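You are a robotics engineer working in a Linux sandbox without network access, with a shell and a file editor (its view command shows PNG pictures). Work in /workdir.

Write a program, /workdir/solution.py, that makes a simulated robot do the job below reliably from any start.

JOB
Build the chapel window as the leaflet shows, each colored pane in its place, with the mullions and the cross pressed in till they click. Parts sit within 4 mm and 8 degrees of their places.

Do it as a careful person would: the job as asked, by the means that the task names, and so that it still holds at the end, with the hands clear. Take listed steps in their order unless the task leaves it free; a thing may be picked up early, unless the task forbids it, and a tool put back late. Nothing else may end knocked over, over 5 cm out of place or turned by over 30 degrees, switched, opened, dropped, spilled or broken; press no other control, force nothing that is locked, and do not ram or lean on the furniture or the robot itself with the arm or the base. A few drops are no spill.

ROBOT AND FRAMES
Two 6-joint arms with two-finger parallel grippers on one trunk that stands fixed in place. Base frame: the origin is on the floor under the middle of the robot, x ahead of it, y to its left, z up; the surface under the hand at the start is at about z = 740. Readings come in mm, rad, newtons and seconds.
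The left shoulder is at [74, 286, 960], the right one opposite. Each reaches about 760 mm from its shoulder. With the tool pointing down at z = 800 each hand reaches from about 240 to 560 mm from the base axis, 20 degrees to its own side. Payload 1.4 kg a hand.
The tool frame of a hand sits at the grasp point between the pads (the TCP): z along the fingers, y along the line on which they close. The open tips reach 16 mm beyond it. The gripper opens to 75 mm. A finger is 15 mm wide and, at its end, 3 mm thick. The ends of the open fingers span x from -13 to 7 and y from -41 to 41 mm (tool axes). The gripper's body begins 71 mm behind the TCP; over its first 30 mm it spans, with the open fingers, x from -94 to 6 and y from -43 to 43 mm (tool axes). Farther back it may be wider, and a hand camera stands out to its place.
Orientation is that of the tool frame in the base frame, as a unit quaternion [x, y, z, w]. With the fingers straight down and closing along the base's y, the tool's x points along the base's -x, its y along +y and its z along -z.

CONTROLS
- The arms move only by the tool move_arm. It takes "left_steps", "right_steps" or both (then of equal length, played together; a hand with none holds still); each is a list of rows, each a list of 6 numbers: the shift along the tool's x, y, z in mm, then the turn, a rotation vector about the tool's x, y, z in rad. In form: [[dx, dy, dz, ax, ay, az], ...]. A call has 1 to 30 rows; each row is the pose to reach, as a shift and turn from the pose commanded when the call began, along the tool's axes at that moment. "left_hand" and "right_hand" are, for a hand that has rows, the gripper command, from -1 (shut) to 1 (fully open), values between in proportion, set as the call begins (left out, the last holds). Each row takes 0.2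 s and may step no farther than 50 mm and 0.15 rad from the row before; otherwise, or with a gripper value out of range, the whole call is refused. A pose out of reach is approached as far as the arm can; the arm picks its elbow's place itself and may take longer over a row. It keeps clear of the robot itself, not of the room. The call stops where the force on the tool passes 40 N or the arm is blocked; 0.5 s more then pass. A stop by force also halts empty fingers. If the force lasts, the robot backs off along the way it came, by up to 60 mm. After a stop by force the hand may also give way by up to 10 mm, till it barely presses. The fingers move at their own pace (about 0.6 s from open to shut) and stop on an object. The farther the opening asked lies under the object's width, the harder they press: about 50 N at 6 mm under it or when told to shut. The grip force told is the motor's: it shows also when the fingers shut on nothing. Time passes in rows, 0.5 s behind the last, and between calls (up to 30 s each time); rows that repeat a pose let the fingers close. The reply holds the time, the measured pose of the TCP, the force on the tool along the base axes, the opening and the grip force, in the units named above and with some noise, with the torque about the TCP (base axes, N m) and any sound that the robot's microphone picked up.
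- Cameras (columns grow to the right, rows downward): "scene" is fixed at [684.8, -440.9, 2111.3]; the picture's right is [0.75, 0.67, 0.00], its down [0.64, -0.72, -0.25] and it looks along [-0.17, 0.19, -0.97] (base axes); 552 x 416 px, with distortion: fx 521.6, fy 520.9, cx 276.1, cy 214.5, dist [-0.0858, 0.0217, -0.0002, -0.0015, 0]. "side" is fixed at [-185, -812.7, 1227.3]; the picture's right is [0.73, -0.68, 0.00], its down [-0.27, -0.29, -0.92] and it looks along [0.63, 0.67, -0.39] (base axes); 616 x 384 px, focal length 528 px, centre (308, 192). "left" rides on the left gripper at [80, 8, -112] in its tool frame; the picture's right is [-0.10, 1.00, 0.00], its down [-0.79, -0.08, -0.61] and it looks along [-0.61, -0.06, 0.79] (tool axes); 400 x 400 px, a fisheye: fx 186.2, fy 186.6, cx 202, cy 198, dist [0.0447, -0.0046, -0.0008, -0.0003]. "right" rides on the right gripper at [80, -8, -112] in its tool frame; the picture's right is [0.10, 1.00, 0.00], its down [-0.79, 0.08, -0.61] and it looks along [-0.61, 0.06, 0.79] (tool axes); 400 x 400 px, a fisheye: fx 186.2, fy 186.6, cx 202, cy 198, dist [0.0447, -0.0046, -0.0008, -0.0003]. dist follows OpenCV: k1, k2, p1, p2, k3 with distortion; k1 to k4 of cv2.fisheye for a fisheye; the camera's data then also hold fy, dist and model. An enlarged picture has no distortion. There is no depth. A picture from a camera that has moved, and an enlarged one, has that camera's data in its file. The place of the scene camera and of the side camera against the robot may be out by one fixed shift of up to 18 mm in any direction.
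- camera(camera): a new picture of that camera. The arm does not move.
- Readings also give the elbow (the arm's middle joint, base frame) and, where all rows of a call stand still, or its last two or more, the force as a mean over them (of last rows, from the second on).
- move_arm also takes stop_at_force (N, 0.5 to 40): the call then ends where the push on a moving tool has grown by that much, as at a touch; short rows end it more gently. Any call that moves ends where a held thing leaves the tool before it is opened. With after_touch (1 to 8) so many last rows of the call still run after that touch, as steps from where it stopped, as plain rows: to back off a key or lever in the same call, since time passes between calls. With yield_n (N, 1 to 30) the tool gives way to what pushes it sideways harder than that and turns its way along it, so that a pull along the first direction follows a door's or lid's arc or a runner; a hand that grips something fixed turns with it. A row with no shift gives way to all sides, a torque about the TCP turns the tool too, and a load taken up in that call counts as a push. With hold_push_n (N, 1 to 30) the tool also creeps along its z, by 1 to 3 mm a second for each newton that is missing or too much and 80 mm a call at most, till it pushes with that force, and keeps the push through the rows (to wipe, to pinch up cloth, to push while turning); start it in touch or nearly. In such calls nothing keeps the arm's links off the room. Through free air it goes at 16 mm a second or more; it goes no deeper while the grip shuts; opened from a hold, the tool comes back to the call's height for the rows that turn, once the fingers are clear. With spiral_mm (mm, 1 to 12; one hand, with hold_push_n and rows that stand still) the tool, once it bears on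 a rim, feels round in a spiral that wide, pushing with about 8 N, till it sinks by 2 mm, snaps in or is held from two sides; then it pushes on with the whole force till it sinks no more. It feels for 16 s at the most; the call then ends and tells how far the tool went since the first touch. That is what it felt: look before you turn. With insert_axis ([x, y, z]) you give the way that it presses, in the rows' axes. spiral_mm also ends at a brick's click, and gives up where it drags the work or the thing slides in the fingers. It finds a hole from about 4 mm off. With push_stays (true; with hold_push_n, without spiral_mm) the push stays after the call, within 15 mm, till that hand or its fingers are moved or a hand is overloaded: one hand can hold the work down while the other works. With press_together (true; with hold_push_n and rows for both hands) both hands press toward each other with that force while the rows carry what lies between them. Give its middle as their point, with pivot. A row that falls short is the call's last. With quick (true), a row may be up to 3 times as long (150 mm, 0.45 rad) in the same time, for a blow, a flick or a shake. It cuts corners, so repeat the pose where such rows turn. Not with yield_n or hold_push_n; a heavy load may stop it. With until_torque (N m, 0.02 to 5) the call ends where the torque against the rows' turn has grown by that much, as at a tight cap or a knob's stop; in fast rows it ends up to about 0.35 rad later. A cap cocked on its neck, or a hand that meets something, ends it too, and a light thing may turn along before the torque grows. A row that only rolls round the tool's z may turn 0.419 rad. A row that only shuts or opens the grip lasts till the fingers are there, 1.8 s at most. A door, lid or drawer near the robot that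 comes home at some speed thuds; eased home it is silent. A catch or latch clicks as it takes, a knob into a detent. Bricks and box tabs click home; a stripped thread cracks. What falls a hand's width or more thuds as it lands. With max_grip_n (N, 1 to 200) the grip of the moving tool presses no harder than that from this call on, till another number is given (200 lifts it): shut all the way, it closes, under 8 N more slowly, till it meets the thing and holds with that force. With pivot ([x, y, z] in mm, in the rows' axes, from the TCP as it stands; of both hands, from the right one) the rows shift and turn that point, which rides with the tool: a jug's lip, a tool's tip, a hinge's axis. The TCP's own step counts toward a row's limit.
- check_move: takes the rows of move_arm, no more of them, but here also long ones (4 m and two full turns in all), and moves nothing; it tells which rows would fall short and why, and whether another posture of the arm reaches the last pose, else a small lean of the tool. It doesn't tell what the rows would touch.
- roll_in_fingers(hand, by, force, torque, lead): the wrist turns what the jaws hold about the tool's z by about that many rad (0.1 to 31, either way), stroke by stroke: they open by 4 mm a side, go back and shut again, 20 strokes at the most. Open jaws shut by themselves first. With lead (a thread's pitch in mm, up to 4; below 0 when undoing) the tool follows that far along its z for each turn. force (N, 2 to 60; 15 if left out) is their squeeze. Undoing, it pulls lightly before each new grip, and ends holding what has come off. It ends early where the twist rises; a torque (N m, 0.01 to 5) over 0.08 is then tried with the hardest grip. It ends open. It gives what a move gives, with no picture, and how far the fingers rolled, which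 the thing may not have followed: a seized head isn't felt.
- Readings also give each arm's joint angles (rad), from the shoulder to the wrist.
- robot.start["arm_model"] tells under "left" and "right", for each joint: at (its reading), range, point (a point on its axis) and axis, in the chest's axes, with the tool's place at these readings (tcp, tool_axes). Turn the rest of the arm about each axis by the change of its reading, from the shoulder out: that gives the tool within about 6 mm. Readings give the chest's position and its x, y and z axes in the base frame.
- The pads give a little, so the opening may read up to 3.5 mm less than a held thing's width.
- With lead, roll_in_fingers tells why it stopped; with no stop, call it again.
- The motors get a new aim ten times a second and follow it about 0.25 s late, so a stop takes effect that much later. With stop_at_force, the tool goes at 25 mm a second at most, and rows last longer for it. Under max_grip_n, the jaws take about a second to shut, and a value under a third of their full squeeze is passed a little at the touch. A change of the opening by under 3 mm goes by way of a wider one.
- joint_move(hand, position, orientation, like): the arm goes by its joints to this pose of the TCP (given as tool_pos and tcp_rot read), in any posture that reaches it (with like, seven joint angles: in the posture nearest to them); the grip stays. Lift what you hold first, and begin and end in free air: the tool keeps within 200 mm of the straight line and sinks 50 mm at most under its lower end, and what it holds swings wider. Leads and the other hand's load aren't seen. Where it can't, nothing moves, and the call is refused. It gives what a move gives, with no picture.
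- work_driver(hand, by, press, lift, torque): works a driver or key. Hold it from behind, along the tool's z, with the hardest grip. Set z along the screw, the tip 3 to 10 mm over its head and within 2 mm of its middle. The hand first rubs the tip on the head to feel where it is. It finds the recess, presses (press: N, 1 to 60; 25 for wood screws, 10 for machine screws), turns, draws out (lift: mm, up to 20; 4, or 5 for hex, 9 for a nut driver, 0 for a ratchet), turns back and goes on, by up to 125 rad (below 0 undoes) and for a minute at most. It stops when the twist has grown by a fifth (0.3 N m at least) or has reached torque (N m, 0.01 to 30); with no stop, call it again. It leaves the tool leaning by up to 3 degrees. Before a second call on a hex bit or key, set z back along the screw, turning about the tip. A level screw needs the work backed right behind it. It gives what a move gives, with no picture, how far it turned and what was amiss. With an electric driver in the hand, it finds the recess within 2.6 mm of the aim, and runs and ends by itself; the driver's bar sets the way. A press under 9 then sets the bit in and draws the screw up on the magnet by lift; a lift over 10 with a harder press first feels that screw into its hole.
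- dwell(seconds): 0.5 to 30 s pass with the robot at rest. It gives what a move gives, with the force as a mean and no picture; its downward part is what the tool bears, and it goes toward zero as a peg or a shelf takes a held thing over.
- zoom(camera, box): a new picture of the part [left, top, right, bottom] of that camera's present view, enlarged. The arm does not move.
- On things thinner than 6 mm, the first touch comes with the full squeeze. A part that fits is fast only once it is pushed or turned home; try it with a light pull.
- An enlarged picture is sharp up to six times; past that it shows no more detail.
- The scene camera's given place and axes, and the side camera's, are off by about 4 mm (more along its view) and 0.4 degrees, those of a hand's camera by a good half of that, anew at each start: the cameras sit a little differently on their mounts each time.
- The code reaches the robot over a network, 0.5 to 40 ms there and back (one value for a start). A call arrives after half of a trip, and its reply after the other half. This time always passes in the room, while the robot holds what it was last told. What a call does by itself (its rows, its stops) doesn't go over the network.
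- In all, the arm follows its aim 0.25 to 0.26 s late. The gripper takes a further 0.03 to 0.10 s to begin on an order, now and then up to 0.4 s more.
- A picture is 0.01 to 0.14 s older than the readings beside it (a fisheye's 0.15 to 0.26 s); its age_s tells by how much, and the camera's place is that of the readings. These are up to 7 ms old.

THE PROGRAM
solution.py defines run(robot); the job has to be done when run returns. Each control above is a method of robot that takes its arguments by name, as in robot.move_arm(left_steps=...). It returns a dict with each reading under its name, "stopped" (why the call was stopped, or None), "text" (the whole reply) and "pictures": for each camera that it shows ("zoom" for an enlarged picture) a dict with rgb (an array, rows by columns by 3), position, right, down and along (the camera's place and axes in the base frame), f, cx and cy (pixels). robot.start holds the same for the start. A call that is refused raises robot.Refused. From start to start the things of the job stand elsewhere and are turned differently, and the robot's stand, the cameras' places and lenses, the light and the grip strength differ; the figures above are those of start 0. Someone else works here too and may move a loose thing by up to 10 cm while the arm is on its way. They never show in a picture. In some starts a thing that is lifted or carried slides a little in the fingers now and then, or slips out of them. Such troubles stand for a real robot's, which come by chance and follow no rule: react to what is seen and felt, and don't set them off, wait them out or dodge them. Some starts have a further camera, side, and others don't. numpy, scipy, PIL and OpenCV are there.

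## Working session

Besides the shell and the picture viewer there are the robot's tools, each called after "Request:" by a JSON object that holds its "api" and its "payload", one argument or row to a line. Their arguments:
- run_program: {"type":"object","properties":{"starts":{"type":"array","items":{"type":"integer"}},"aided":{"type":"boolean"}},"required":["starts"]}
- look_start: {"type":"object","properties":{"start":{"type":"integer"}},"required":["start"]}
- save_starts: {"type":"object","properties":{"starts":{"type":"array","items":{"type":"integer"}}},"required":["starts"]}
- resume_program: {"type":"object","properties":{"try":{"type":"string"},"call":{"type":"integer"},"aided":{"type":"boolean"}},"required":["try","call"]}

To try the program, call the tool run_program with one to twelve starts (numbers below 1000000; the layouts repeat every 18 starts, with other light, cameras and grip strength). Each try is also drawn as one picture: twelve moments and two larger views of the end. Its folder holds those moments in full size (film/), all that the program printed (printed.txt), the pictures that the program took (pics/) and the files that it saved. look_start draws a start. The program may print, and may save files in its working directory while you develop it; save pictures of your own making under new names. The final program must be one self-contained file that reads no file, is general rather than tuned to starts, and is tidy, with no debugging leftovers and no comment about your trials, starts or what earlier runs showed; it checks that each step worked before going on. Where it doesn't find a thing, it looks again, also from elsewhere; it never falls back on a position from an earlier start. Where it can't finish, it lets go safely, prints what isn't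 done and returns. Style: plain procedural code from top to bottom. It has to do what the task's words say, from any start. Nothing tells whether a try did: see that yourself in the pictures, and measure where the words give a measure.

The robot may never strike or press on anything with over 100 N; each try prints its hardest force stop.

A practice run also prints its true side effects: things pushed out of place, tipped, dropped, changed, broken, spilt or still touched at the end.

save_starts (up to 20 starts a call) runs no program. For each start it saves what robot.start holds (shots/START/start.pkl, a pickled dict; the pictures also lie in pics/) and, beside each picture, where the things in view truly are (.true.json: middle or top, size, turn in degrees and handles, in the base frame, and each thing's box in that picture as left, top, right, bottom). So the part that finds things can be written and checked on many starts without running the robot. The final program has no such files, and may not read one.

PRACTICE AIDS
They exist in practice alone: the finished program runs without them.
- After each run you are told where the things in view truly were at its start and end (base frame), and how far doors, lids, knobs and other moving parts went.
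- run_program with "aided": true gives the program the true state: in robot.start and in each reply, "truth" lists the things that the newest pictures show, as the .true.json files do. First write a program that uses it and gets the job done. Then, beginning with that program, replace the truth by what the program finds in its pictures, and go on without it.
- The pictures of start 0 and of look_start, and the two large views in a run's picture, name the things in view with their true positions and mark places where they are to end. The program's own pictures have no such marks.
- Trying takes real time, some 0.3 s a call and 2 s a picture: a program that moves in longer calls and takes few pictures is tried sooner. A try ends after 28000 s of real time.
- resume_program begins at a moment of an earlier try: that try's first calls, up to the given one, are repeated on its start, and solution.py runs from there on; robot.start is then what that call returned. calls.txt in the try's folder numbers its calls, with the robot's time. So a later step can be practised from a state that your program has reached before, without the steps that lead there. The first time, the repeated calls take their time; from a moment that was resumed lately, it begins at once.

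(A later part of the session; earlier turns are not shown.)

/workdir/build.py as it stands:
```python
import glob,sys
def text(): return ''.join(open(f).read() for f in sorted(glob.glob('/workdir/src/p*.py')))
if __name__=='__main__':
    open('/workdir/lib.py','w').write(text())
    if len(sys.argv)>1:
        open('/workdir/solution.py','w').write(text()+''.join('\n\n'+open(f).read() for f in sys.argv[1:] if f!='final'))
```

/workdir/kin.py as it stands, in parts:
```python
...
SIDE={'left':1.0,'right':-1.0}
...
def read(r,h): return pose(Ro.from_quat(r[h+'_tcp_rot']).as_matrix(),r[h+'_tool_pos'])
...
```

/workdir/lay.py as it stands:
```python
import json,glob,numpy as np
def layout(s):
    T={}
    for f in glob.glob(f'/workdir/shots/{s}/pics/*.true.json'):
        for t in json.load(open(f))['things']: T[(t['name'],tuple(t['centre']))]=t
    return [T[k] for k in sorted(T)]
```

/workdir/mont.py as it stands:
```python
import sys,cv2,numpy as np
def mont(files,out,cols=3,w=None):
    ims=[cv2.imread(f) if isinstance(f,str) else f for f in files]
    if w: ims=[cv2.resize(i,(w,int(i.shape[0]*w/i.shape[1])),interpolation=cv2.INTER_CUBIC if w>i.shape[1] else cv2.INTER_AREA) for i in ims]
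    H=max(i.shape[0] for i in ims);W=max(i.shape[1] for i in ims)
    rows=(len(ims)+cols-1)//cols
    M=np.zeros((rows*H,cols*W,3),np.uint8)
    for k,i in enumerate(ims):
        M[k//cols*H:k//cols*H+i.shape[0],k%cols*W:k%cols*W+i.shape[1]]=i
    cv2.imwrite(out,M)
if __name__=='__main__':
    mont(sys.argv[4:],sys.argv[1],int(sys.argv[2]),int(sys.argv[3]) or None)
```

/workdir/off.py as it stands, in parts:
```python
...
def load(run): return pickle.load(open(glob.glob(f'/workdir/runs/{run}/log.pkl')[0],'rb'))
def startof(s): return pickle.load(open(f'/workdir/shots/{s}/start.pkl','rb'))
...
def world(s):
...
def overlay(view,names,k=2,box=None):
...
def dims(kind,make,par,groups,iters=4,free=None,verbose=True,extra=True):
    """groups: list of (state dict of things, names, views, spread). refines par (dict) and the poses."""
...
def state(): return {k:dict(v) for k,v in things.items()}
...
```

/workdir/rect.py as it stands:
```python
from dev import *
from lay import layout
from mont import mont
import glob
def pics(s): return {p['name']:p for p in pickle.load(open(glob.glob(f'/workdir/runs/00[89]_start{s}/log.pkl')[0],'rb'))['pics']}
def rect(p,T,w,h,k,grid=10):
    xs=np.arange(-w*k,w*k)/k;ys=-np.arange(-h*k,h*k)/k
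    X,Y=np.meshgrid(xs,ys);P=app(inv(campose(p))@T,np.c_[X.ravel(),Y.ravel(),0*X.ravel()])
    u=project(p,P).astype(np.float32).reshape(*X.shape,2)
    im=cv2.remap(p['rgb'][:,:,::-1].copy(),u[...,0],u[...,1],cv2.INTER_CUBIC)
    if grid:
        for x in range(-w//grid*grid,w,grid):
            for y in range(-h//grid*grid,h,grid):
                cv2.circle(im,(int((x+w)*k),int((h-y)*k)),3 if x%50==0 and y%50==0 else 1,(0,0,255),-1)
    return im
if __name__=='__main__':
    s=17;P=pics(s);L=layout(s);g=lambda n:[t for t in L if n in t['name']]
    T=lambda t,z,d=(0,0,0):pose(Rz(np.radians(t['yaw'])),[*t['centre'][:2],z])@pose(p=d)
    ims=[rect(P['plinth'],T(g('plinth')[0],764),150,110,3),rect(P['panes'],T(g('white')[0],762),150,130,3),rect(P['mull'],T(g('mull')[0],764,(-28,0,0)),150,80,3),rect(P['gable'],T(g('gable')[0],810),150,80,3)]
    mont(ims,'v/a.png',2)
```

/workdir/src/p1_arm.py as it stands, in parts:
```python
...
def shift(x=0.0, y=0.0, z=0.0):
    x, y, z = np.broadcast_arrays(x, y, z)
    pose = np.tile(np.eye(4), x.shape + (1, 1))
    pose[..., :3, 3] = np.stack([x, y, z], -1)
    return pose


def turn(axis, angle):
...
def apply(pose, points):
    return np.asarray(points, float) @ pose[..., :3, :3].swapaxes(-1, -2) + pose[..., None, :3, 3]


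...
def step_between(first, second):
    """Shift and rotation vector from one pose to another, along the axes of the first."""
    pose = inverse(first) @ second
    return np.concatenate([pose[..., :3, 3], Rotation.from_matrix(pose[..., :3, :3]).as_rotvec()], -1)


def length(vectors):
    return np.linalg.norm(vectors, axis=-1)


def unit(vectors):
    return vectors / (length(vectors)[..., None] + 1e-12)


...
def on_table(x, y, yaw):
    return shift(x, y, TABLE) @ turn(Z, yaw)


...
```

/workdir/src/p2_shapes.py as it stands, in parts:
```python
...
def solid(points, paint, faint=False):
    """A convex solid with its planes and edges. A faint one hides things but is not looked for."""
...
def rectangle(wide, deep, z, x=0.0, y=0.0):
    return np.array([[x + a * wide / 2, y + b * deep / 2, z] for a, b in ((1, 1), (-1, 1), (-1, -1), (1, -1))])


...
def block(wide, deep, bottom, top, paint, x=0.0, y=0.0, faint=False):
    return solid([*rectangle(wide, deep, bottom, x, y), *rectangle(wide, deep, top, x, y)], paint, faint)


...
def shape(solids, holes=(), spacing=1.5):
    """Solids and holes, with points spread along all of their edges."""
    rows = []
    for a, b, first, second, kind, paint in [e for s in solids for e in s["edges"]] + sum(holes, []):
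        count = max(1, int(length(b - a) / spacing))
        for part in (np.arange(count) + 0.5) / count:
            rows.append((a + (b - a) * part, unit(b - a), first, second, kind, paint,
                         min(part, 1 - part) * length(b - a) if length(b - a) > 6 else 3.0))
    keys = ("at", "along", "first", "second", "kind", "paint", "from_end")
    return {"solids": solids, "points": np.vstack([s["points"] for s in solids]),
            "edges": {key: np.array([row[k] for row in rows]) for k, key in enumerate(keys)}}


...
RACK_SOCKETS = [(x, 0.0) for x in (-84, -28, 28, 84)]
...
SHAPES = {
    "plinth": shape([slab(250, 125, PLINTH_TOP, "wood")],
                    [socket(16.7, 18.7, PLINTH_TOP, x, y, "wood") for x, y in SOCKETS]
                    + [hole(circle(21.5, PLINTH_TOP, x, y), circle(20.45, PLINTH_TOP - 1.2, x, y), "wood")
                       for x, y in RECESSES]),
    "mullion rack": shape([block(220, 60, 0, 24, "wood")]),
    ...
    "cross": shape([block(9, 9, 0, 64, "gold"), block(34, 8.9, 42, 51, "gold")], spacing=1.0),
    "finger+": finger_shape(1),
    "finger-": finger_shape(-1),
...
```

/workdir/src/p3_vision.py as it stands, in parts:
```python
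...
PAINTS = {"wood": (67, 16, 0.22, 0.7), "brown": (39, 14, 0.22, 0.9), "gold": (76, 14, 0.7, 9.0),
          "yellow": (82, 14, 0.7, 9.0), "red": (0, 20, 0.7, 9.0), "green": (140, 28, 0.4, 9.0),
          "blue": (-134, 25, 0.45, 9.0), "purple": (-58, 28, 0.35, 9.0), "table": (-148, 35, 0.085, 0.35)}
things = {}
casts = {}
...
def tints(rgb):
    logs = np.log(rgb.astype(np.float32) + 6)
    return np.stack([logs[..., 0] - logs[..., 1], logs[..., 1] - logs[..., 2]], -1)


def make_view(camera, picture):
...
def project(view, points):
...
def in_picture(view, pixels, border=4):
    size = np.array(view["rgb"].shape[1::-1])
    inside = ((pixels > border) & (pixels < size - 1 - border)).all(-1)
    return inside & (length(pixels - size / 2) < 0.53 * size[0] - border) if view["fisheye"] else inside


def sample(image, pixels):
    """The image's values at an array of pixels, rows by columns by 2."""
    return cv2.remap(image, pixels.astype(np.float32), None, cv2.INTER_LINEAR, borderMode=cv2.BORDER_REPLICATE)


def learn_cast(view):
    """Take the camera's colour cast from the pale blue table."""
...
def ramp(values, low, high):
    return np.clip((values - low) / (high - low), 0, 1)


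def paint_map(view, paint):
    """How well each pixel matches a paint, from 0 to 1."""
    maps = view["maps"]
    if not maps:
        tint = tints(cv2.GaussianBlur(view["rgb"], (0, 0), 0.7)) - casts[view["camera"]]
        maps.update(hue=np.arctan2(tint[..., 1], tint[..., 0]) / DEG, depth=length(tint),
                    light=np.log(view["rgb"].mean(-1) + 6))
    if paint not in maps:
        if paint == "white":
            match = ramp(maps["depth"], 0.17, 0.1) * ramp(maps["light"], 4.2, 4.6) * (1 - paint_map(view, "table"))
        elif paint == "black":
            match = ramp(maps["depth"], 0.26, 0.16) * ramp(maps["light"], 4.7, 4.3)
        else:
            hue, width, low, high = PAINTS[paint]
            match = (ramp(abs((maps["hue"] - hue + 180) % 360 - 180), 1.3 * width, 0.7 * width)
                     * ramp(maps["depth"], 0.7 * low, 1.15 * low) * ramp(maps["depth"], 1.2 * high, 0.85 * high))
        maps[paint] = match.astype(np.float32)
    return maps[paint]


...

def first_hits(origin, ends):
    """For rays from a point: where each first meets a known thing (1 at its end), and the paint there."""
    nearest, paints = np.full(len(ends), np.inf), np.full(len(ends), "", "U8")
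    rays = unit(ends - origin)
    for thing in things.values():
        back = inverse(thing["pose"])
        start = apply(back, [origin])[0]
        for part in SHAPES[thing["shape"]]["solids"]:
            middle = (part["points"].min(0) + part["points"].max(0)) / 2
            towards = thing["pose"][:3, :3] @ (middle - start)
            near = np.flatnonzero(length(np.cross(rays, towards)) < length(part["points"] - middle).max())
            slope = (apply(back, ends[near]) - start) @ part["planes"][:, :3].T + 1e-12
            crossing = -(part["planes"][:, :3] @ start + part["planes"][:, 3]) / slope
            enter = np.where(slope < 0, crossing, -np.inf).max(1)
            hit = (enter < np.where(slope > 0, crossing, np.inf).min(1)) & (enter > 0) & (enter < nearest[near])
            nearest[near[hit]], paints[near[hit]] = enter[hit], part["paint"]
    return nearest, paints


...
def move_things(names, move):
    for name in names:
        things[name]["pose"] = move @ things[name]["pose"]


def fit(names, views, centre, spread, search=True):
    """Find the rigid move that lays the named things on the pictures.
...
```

```bash
cd /workdir && python3 -c "
from rect import *
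ims=[]
for s,b in ((10,(30,0,430,200)),(12,(50,0,480,416))):
    im=pics(s)['scene']['rgb'][:,:,::-1];im=cv2.resize(im[b[1]:b[3],b[0]:b[2]],None,fx=3,fy=3,interpolation=cv2.INTER_CUBIC);ims.append(im)
W=max(i.shape[1] for i in ims);cv2.imwrite('v/a.png',np.vstack([np.pad(i,((0,0),(0,W-i.shape[1]),(0,0))) for i in ims]))
"
```

```text
(no output)
```

View /workdir/v/a.png

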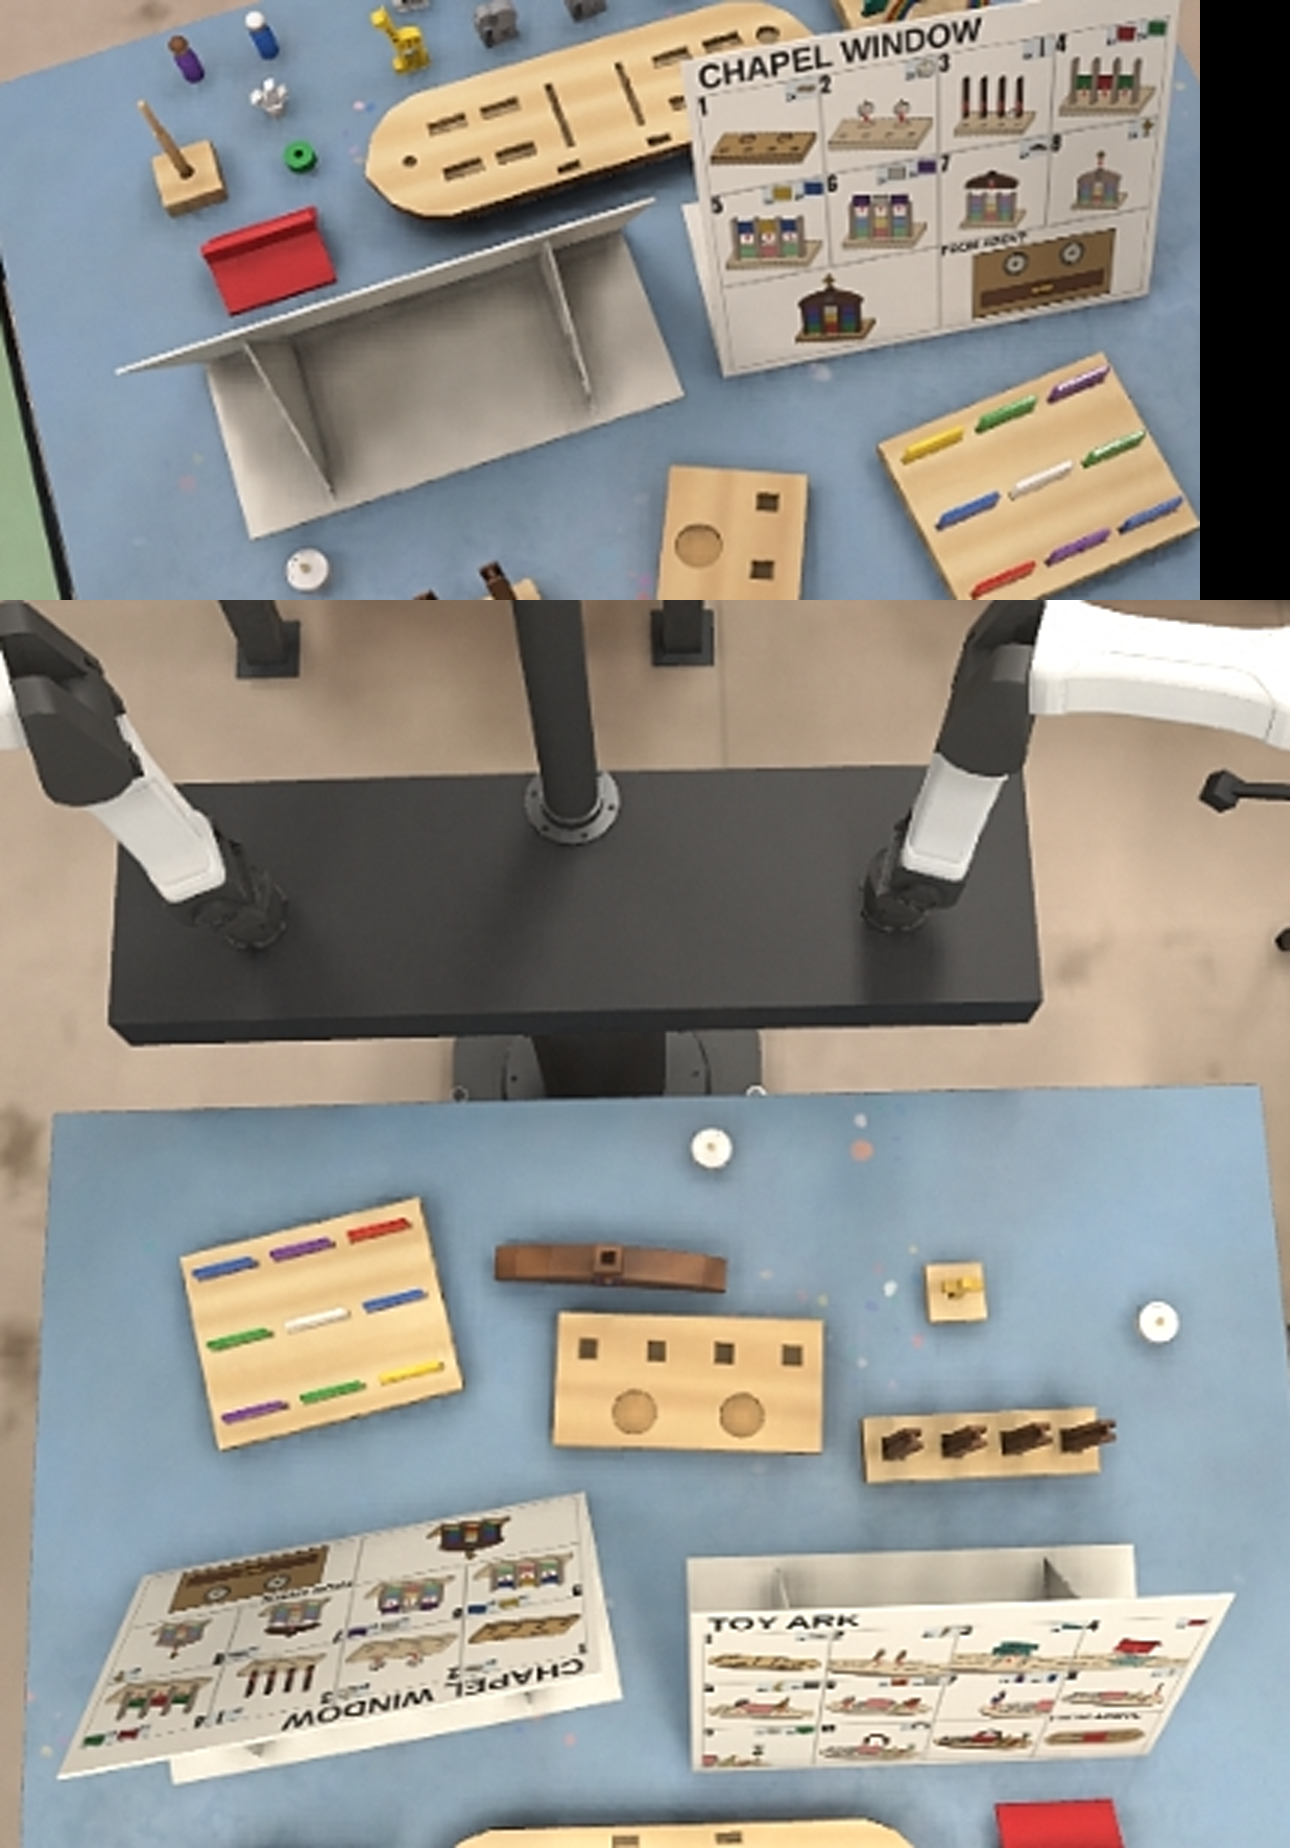

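```bash
cd /workdir && cat > t9.py <<'EOF'
exec(open('off.py').read())
from scipy.optimize import least_squares
v=make_view('scene',load('009_start12')['pics'][0])
def at(x,y,z):
    u=np.array([x/3+50-.5,(y-600)/3-.5]);return least_squares(lambda p:project(v,np.array([[*p,z]]))[0]-u,[400,0]).x.round()
print('base',[at(*p,742) for p in((688,1558),(1133,1545),(695,1768),(1148,1754))])
print('base2',[at(*p,742) for p in((583,1492),(145,1574),(622,1696),(174,1783))])
for z in(990,1010,1030): print(z,[at(*p,z) for p in((692,1613),(1235,1594),(592,1675),(58,1778))])
for z in(880,893,910): print('shelf',z,[at(*p,z) for p in((108,1022),(1043,1000),(1025,764),(250,915),(895,900))])
print('under',[at(*p,850) for p in((128,1046),(1028,1022))],'table',[at(*p,740) for p in((55,1112),(1258,1083))])
EOF
python3 t9.py
```

```text
base [array([651.,  80.]), array([651., 502.]), array([842.,  82.]), array([843., 502.])]
base2 [array([587., -17.]), array([ 656., -432.]), array([775.,  16.]), array([ 847., -399.])]
990 [array([693.,  81.]), array([692., 509.]), array([739.,   2.]), array([ 811., -412.])]
1010 [array([693.,  81.]), array([692., 502.]), array([737.,   3.]), array([ 808., -405.])]
1030 [array([692.,  80.]), array([691., 495.]), array([736.,   5.]), array([ 806., -397.])]
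shelf 880 [array([ 156., -442.]), array([157., 418.]), array([-82., 420.]), array([  55., -313.]), array([ 56., 287.])]
shelf 893 [array([ 161., -437.]), array([162., 415.]), array([-75., 417.]), array([  61., -310.]), array([ 61., 285.])]
shelf 910 [array([ 167., -430.]), array([168., 411.]), array([-66., 412.]), array([  68., -305.]), array([ 69., 282.])]
under [array([ 170., -433.]), array([167., 410.])] table [array([ 199., -544.]), array([197., 667.])]
```

```bash
cd /workdir && python3 - <<'EOF'
s=open('src/p2_shapes.py').read()
s=s.replace('''    "finger+"''','''    "stand": shape([block(421, 192, 0, 3, "white"),
                    solid([*rectangle(421, 3, 0, y=-94.5), *rectangle(421, 3, 270, y=54)], "white"),
                    solid([*rectangle(260, 180, 0), *rectangle(260, 2, 225, y=32)], "white", faint=True)], spacing=5),
    "shelf": shape([block(240, 856, 845, 895, "black", x=43, faint=True),
                    block(70, 70, 895, 1700, "black", x=-45, faint=True),
                    block(140, 140, 0, 845, "black", faint=True)]),
    "finger+"''')
s=s.replace('''return {"solids": solids, "points": np.vstack([s["points"] for s in solids]),''','''return {"solids": solids, "points": np.vstack([s["points"] for s in solids]),''')
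open('src/p2_shapes.py','w').write(s)
s=open('src/p3_vision.py').read()
s=s.replace('''def first_hits(origin, ends):''','''def first_hits(origin, ends, among=None):''').replace('''    for thing in things.values():
        back = inverse''','''    for thing in things.values() if among is None else among:
        back = inverse''')
s+='''

# ---------------------------------------------------------------- searching the table

CELL = 3.0


def footprint(members):
    """Probe points for a group of things at the origin: on its top, and on a ring round it."""
    points = np.vstack([apply(m["pose"], SHAPES[m["shape"]]["points"]) for m in members])
    half = int(abs(points[:, :2]).max() / CELL) + 6
    x, y = np.mgrid[-half:half + 1, -half:half + 1].reshape(2, -1) * CELL
    reach, paints = first_hits(np.array([0, 0, 1e6]), np.stack([x, y, 0 * x], -1), members)
    heights = np.where(np.isfinite(reach), (1 - reach) * 1e6, 0)
    inside = np.isfinite(reach).reshape(2 * half + 1, -1)
    away = cv2.distanceTransform((~inside).astype(np.uint8), cv2.DIST_L2, 3).ravel() * CELL
    layers = {}
    for paint in set(paints) & {"white", *PAINTS}:
        levels = np.where(paints == paint, (heights / 12).round(), -1)
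        share = (paints == paint).sum() ** 0.5 / sum((paints == p).sum() ** 0.5 for p in set(paints) - {""})
        for level in np.unique(levels[levels >= 0]):
            chosen = levels == level
            layers[paint, heights[chosen].mean()] = (np.c_[x, y][chosen], share / (paints == paint).sum())
    ring = (away > 4) & (away < 13)
    main = SHAPES[members[0]["shape"]]["solids"][0]["paint"]
    layers[main, 0.4 * min(points[:, 2].max(), 24) + 0.01] = (np.c_[x, y][ring], -1 / ring.sum())
    return layers, int(half * 1.42)


def likely_places(view, members, area, yaws, count):
    """The places on the table, within an area, where the picture looks most like the group."""
    layers, half = footprint(members)
    x, y = np.meshgrid(np.arange(area[0], area[1], CELL), np.arange(area[2], area[3], CELL), indexing="ij")
    wide_x, wide_y = np.meshgrid(area[0] + np.arange(-half, len(x) + half) * CELL,
                                 area[2] + np.arange(-half, x.shape[1] + half) * CELL, indexing="ij")
    flats = {}
    for paint, height in layers:
        pixels = project(view, np.stack([wide_x, wide_y, 0 * wide_x + TABLE + height], -1))
        flats[paint, height] = np.where(in_picture(view, pixels, 0), sample(paint_map(view, paint), pixels), 0.3)
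    best, best_yaw = np.full(x.shape, -1.0), np.zeros(x.shape)
    for yaw in yaws:
        score = 0
        for key, (probes, weight) in layers.items():
            kernel = np.zeros((2 * half + 1,) * 2, np.float32)
            np.add.at(kernel, tuple((probes @ turn(Z, yaw)[:2, :2].T / CELL).round().astype(int).T + half), weight)
            score += cv2.matchTemplate(flats[key].astype(np.float32), kernel, cv2.TM_CCORR)
        best_yaw, best = np.where(score > best, yaw, best_yaw), np.maximum(score, best)
    places = []
    for _ in range(count):
        k = np.unravel_index(best.argmax(), best.shape)
        places.append((best[k], on_table(x[k], y[k], best_yaw[k])))
        best[np.hypot(x - x[k], y - y[k]) < 0.5 * half * CELL] = -1
    return places
'''
open('src/p3_vision.py','w').write(s)
EOF
cat > t10.py <<'EOF'
exec(open('off.py').read())
def M(shape,pose=np.eye(4)): return {'shape':shape,'pose':pose}
GR={'plinth':([M('plinth')],180,5),'pane rack':([M('pane rack')],180,5),'mullion rack':([M('mullion rack')]+[M('mullion',shift(x,y,6)) for x,y in RACK_SOCKETS],180,5),
 'gable':([M('gable')],180,5),'light':([M('light')],1,5),'holder':([M('holder'),M('cross',shift(z=6))],180,15),'stand':([M('stand')],360,6)}
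ims=[]
for s in map(int,sys.argv[1:]):
    world(s);W=state();v=make_view('scene',load(f'00[89]_start{s}')['pics'][0]);learn_cast(v);out=[];things.clear()
    for k,(mem,rng,st) in GR.items():
        t=time.time();n=2 if k in('light','stand') else 1
        pl=likely_places(v,mem,(200,760,-560,680) if k!='stand' else (500,950,-500,600),np.arange(0,rng,st)*DEG,n+1)
        tr=[W[x]['pose'] for x in W if x.rstrip('01')==k]
        err=[min([length(p[:2,3]-T[:2,3]) for T in tr]+[999]) for _,p in pl[:n]]
        out.append('%s %s e%s'%(k[:6],'/'.join('%.2f'%a for a,_ in pl),'/'.join('%d'%e for e in err if e<999)))
        for i,(_,p) in enumerate(pl[:n]):
            for j,m in enumerate(mem): things[f'{k}{i}{j}']=M(m['shape'],p@m['pose'])
    print(s,' | '.join(out),flush=True);ims.append(overlay(v,list(things),1))
mont(ims,f'v/d{sys.argv[1]}.png',3)
EOF
time (python3 t10.py 0 1 2 3 4 5 6 7 8 & python3 t10.py 9 10 11 12 13 14 15 16 17; wait)
```

```text
0 plinth 0.95/0.68 e15 | pane r 0.74/0.56 e15 | mullio 0.63/0.37 e18 | gable 0.59/0.48 e16 | light 0.61/0.61/0.36 e15/14 | holder 0.68/0.48 e | stand 0.56/0.48/0.39 e
9 plinth 0.90/0.68 e7 | pane r 0.73/0.57 e8 | mullio 0.77/0.40 e5 | gable 0.79/0.43 e8 | light 0.74/0.64/0.43 e8/6 | holder 0.72/0.44 e | stand 0.55/0.40/0.39 e
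1 plinth 0.92/0.68 e11 | pane r 0.76/0.55 e11 | mullio 0.68/0.42 e10 | gable 0.84/0.47 e6 | light 0.59/0.55/0.37 e11/9 | holder 0.73/0.43 e | stand 0.47/0.41/0.37 e
10 plinth 0.93/0.72 e11 | pane r 0.74/0.55 e10 | mullio 0.76/0.44 e9 | gable 0.85/0.45 e9 | light 0.66/0.63/0.43 e11/10 | holder 0.70/0.41 e | stand 0.44/0.44/0.36 e
2 plinth 0.93/0.66 e16 | pane r 0.73/0.57 e17 | mullio 0.74/0.40 e16 | gable 0.55/0.25 e10 | light 0.68/0.66/0.40 e15/17 | holder 0.69/0.40 e | stand 0.48/0.41/0.40 e
11 plinth 0.94/0.66 e15 | pane r 0.81/0.57 e16 | mullio 0.80/0.40 e15 | gable 0.86/0.44 e14 | light 0.64/0.62/0.41 e10/13 | holder 0.70/0.43 e | stand 0.66/0.47/0.43 e
3 plinth 0.95/0.45 e18 | pane r 0.57/0.53 e329 | mullio 0.69/0.38 e20 | gable 0.83/0.44 e19 | light 0.59/0.56/0.41 e21/19 | holder 0.65/0.47 e | stand 0.89/0.61/0.48 e
12 plinth 0.92/0.65 e16 | pane r 0.74/0.57 e16 | mullio 0.75/0.39 e13 | gable 0.80/0.40 e16 | light 0.65/0.61/0.36 e15/17 | holder 0.76/0.45 e | stand 0.61/0.49/0.33 e
4 plinth 0.85/0.67 e7 | pane r 0.66/0.57 e8 | mullio 0.75/0.40 e8 | gable 0.68/0.37 e12 | light 0.65/0.62/0.41 e8/10 | holder 0.75/0.41 e | stand 0.52/0.46/0.44 e
13 plinth 0.86/0.68 e11 | pane r 0.76/0.57 e13 | mullio 0.71/0.42 e7 | gable 0.82/0.46 e12 | light 0.65/0.56/0.39 e15/13 | holder 0.68/0.44 e | stand 0.47/0.45/0.35 e
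5 plinth 0.90/0.66 e19 | pane r 0.72/0.57 e23 | mullio 0.69/0.44 e19 | gable 0.85/0.43 e17 | light 0.52/0.50/0.37 e20/17 | holder 0.63/0.44 e | stand 0.40/0.36/0.36 e
14 plinth 0.84/0.67 e17 | pane r 0.71/0.56 e14 | mullio 0.77/0.43 e18 | gable 0.75/0.42 e14 | light 0.71/0.60/0.43 e18/22 | holder 0.74/0.43 e | stand 0.45/0.44/0.37 e
6 plinth 0.86/0.67 e14 | pane r 0.70/0.56 e12 | mullio 0.64/0.41 e8 | gable 0.79/0.46 e10 | light 0.55/0.54/0.39 e14/14 | holder 0.68/0.46 e | stand 0.48/0.43/0.37 e
15 plinth 0.86/0.69 e19 | pane r 0.77/0.57 e14 | mullio 0.66/0.39 e18 | gable 0.59/0.41 e18 | light 0.58/0.55/0.34 e19/20 | holder 0.74/0.46 e | stand 0.59/0.52/0.31 e
7 plinth 0.94/0.62 e7 | pane r 0.81/0.55 e9 | mullio 0.65/0.38 e7 | gable 0.76/0.46 e8 | light 0.61/0.53/0.39 e9/6 | holder 0.65/0.52 e | stand 0.57/0.48/0.38 e
16 plinth 0.92/0.63 e9 | pane r 0.80/0.56 e7 | mullio 0.67/0.40 e11 | gable 0.85/0.46 e8 | light 0.58/0.51/0.40 e11/10 | holder 0.66/0.51 e | stand 0.51/0.42/0.41 e
8 plinth 0.84/0.68 e6 | pane r 0.65/0.58 e2 | mullio 0.77/0.43 e8 | gable 0.64/0.29 e7 | light 0.69/0.42/0.31 e7/460 | holder 0.71/0.48 e | stand 0.50/0.45/0.43 e
17 plinth 0.95/0.63 e10 | pane r 0.82/0.56 e14 | mullio 0.69/0.38 e7 | gable 0.74/0.40 e13 | light 0.63/0.50/0.37 e10/9 | holder 0.74/0.51 e | stand 0.64/0.45/0.36 e
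real	3m1.091s
user	5m46.571s
sys	0m6.928s
```

View /workdir/v/d0.png

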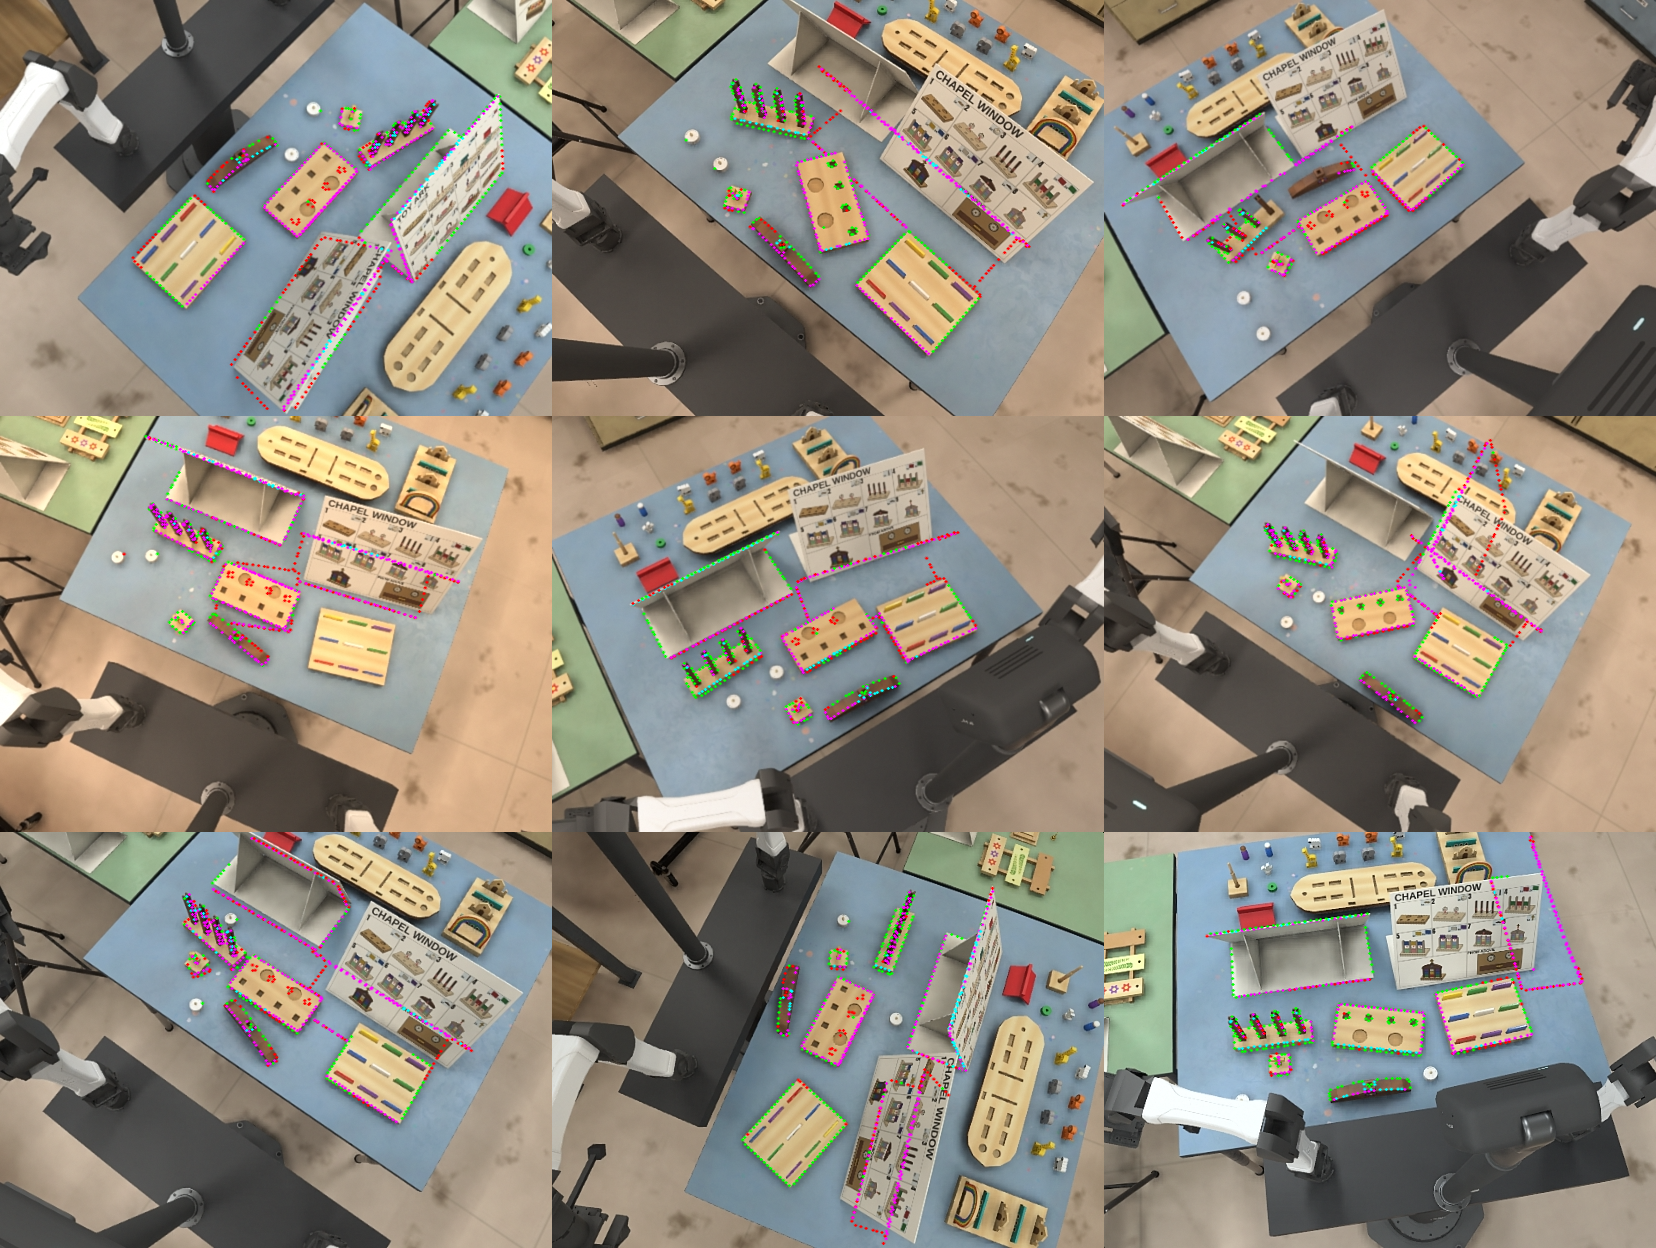

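```bash
cd /workdir && python3 - <<'EOF'
s=open('src/p3_vision.py').read()
s=s.replace('''        tint = tints(cv2.GaussianBlur(view["rgb"], (0, 0), 0.7)) - casts[view["camera"]]
''','''        smooth = cv2.GaussianBlur(view["rgb"], (0, 0), 0.7)
        tint = tints(smooth) - casts[view["camera"]] * ramp(smooth[..., 1:], 256, 225)
        tint[..., 0] = np.where((smooth[..., 0] > 246) & (tint[..., 1] > 0.15),
                                np.maximum(tint[..., 0], 0.45 * tint[..., 1]), tint[..., 0])
''')
open('src/p3_vision.py','w').write(s)
EOF
cat > t11.py <<'EOF'
exec(open('off.py').read())
import inspect
def make(x0=6,zt=16,t0=3,z1=-12,t1=7,z2=-60,t2=26,xa=-9,xb=-25,xc=-80,i1=0.01,i2=0.02,o=37.5):
    S=[]
    for s in(1,-1):
        tip=[(x0,0,zt),(xa,0,zt),(x0,t0,zt),(xa,t0,zt),(x0,i1,z1),(x0,t1,z1),(xb,i1,z1),(xb,t1,z1)]
        base=tip[4:]+[(x0,i2,z2),(x0,t2,z2),(xc,i2,z2),(xc,t2,z2)]
        for P in(tip,base):
            P=(np.array(P)+[0,o,0])*[1,s,1];so=solid(P.round(7),'black',True)
            for a,b,n1,n2 in ((2,5,(1,0,0),(0,s,.2)),(1,6,(0,-s,0),(-1,0,.7)),(0,4,(1,0,0),(0,-s,0)),(1,3,(0,0,1),(-1,0,.7))) if len(S)%2==0 else ((1,5,(1,0,0),(0,s,.4)),(2,6,(0,-s,0),(-1,0,1)),(0,4,(1,0,0),(0,-s,0))):
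                so['edges'].append((P[a],P[b],unit(np.array(n1,float)),unit(np.array(n2,float)),0,'black'))
            S.append(so)
    return shape(S)
par={k:float(v.default) for k,v in inspect.signature(make).parameters.items()}
SHAPES['f']=make();G=[]
for s in range(18):
    S=startof(s);world(s)
    for h in SIDE:
        things.clear();T=kin.read(S,h);v=make_view(h,S['pictures'][h]);v['casts']=dict(casts);things['f']={'shape':'f','pose':T}
        sp=np.eye(6)[:,:3]*2.3
        D,f,_=fit(['f'],[v],T[:3,3],sp);move_things(['f'],D);G.append((state(),['f'],[v],np.eye(6)[:,:3]*1.0));print(h[0],round(f,2),step_between(T,D@T)[:3].round(1),end=' ')
print()
dims('f',make,par,G,4,free=['t0','t1','t2','xa','xb','xc','zt'],extra=False)
ims=[]
for st,n,V,_ in G[:6]:
    things.clear();things.update(st);casts.update(V[0]['casts']);ims.append(overlay(V[0],['f'],3,(70,150,350,300)))
mont(ims,'v/a.png',2)
EOF
python3 t11.py
```

```text
l 0.77 [ 2.2  1.6 -2.3] r 0.79 [0.6 1.2 0.2] l 0.73 [-0.5 -2.8  0.1] r 0.68 [ 2.   0.5 -2.7] l 0.76 [ 3.1 -2.4 -0.9] r 0.8 [-0.6  1.4  3.5] l 0.89 [-2.7  2.1  3.8] r 0.82 [-2.3  0.1  1.8] l 0.9 [-1.5 -0.3  3.8] r 0.63 [1.3 3.6 4.1] l 0.84 [ 1.5 -0.8  2.1] r 0.74 [-1.8  2.   1.8] l 0.78 [-1.2 -2.9  1.2] r 0.9 [ 0.5 -0.1  1.9] l 0.62 [-0.1 -2.6  0.9] r 0.79 [3.4 0.3 0.6] l 0.77 [ 1.2 -0.3  0.7] r 0.8 [-1.1 -0.   3.3] l 0.8 [ 3.4 -0.5 -1.1] r 0.82 [0.2 2.2 0.9] l 0.81 [-0.  -0.8  1.1] r 0.81 [-0.1  0.4  0.1] l 0.83 [-1.2  1.8  1.3] r 0.76 [ 2.9 -0.3 -1.1] l 0.82 [-0.4  1.1  0.5] r 0.74 [ 4.6 -2.1 -1.9] l 0.79 [-0.4 -1.8  2. ] r 0.82 [0.4 1.  0.5] l 0.85 [-3.7  1.8  5.3] r 0.78 [0.8 2.9 0.9] l 0.87 [ 0.9 -1.1  3.9] r 0.87 [-1.  -2.3  2.8] l 0.75 [ 0.4 -1.3  0.6] r 0.77 [3.3 0.1 4.4] l 0.87 [3.2 1.6 0.5] r 0.82 [ 0.5 -0.6  3.5] 
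found 0.80 mad 0.41 zt=15.22(1.58) t0=2.02(0.24) t1=6.69(0.10) t2=26.07(0.11) xa=-7.88(0.93) xb=-25.66(0.22) xc=-71.04(0.86) bias [-0.  0. -0.]
found 0.80 mad 0.25 zt=14.85(1.52) t0=1.80(0.27) t1=6.46(0.10) t2=25.98(0.11) xa=-7.40(1.01) xb=-26.57(0.21) xc=-62.27(0.58) bias [-0.  0. -0.]
found 0.85 mad 0.18 zt=14.80(1.48) t0=1.87(0.27) t1=6.53(0.10) t2=26.27(0.12) xa=-7.32(1.07) xb=-27.00(0.21) xc=-60.01(0.34) bias [-0.  0. -0.]
found 0.85 mad 0.14 zt=14.84(1.46) t0=1.88(0.27) t1=6.58(0.10) t2=26.44(0.12) xa=-7.37(1.09) xb=-27.21(0.20) xc=-59.39(0.28) bias [-0.  0. -0.]
```

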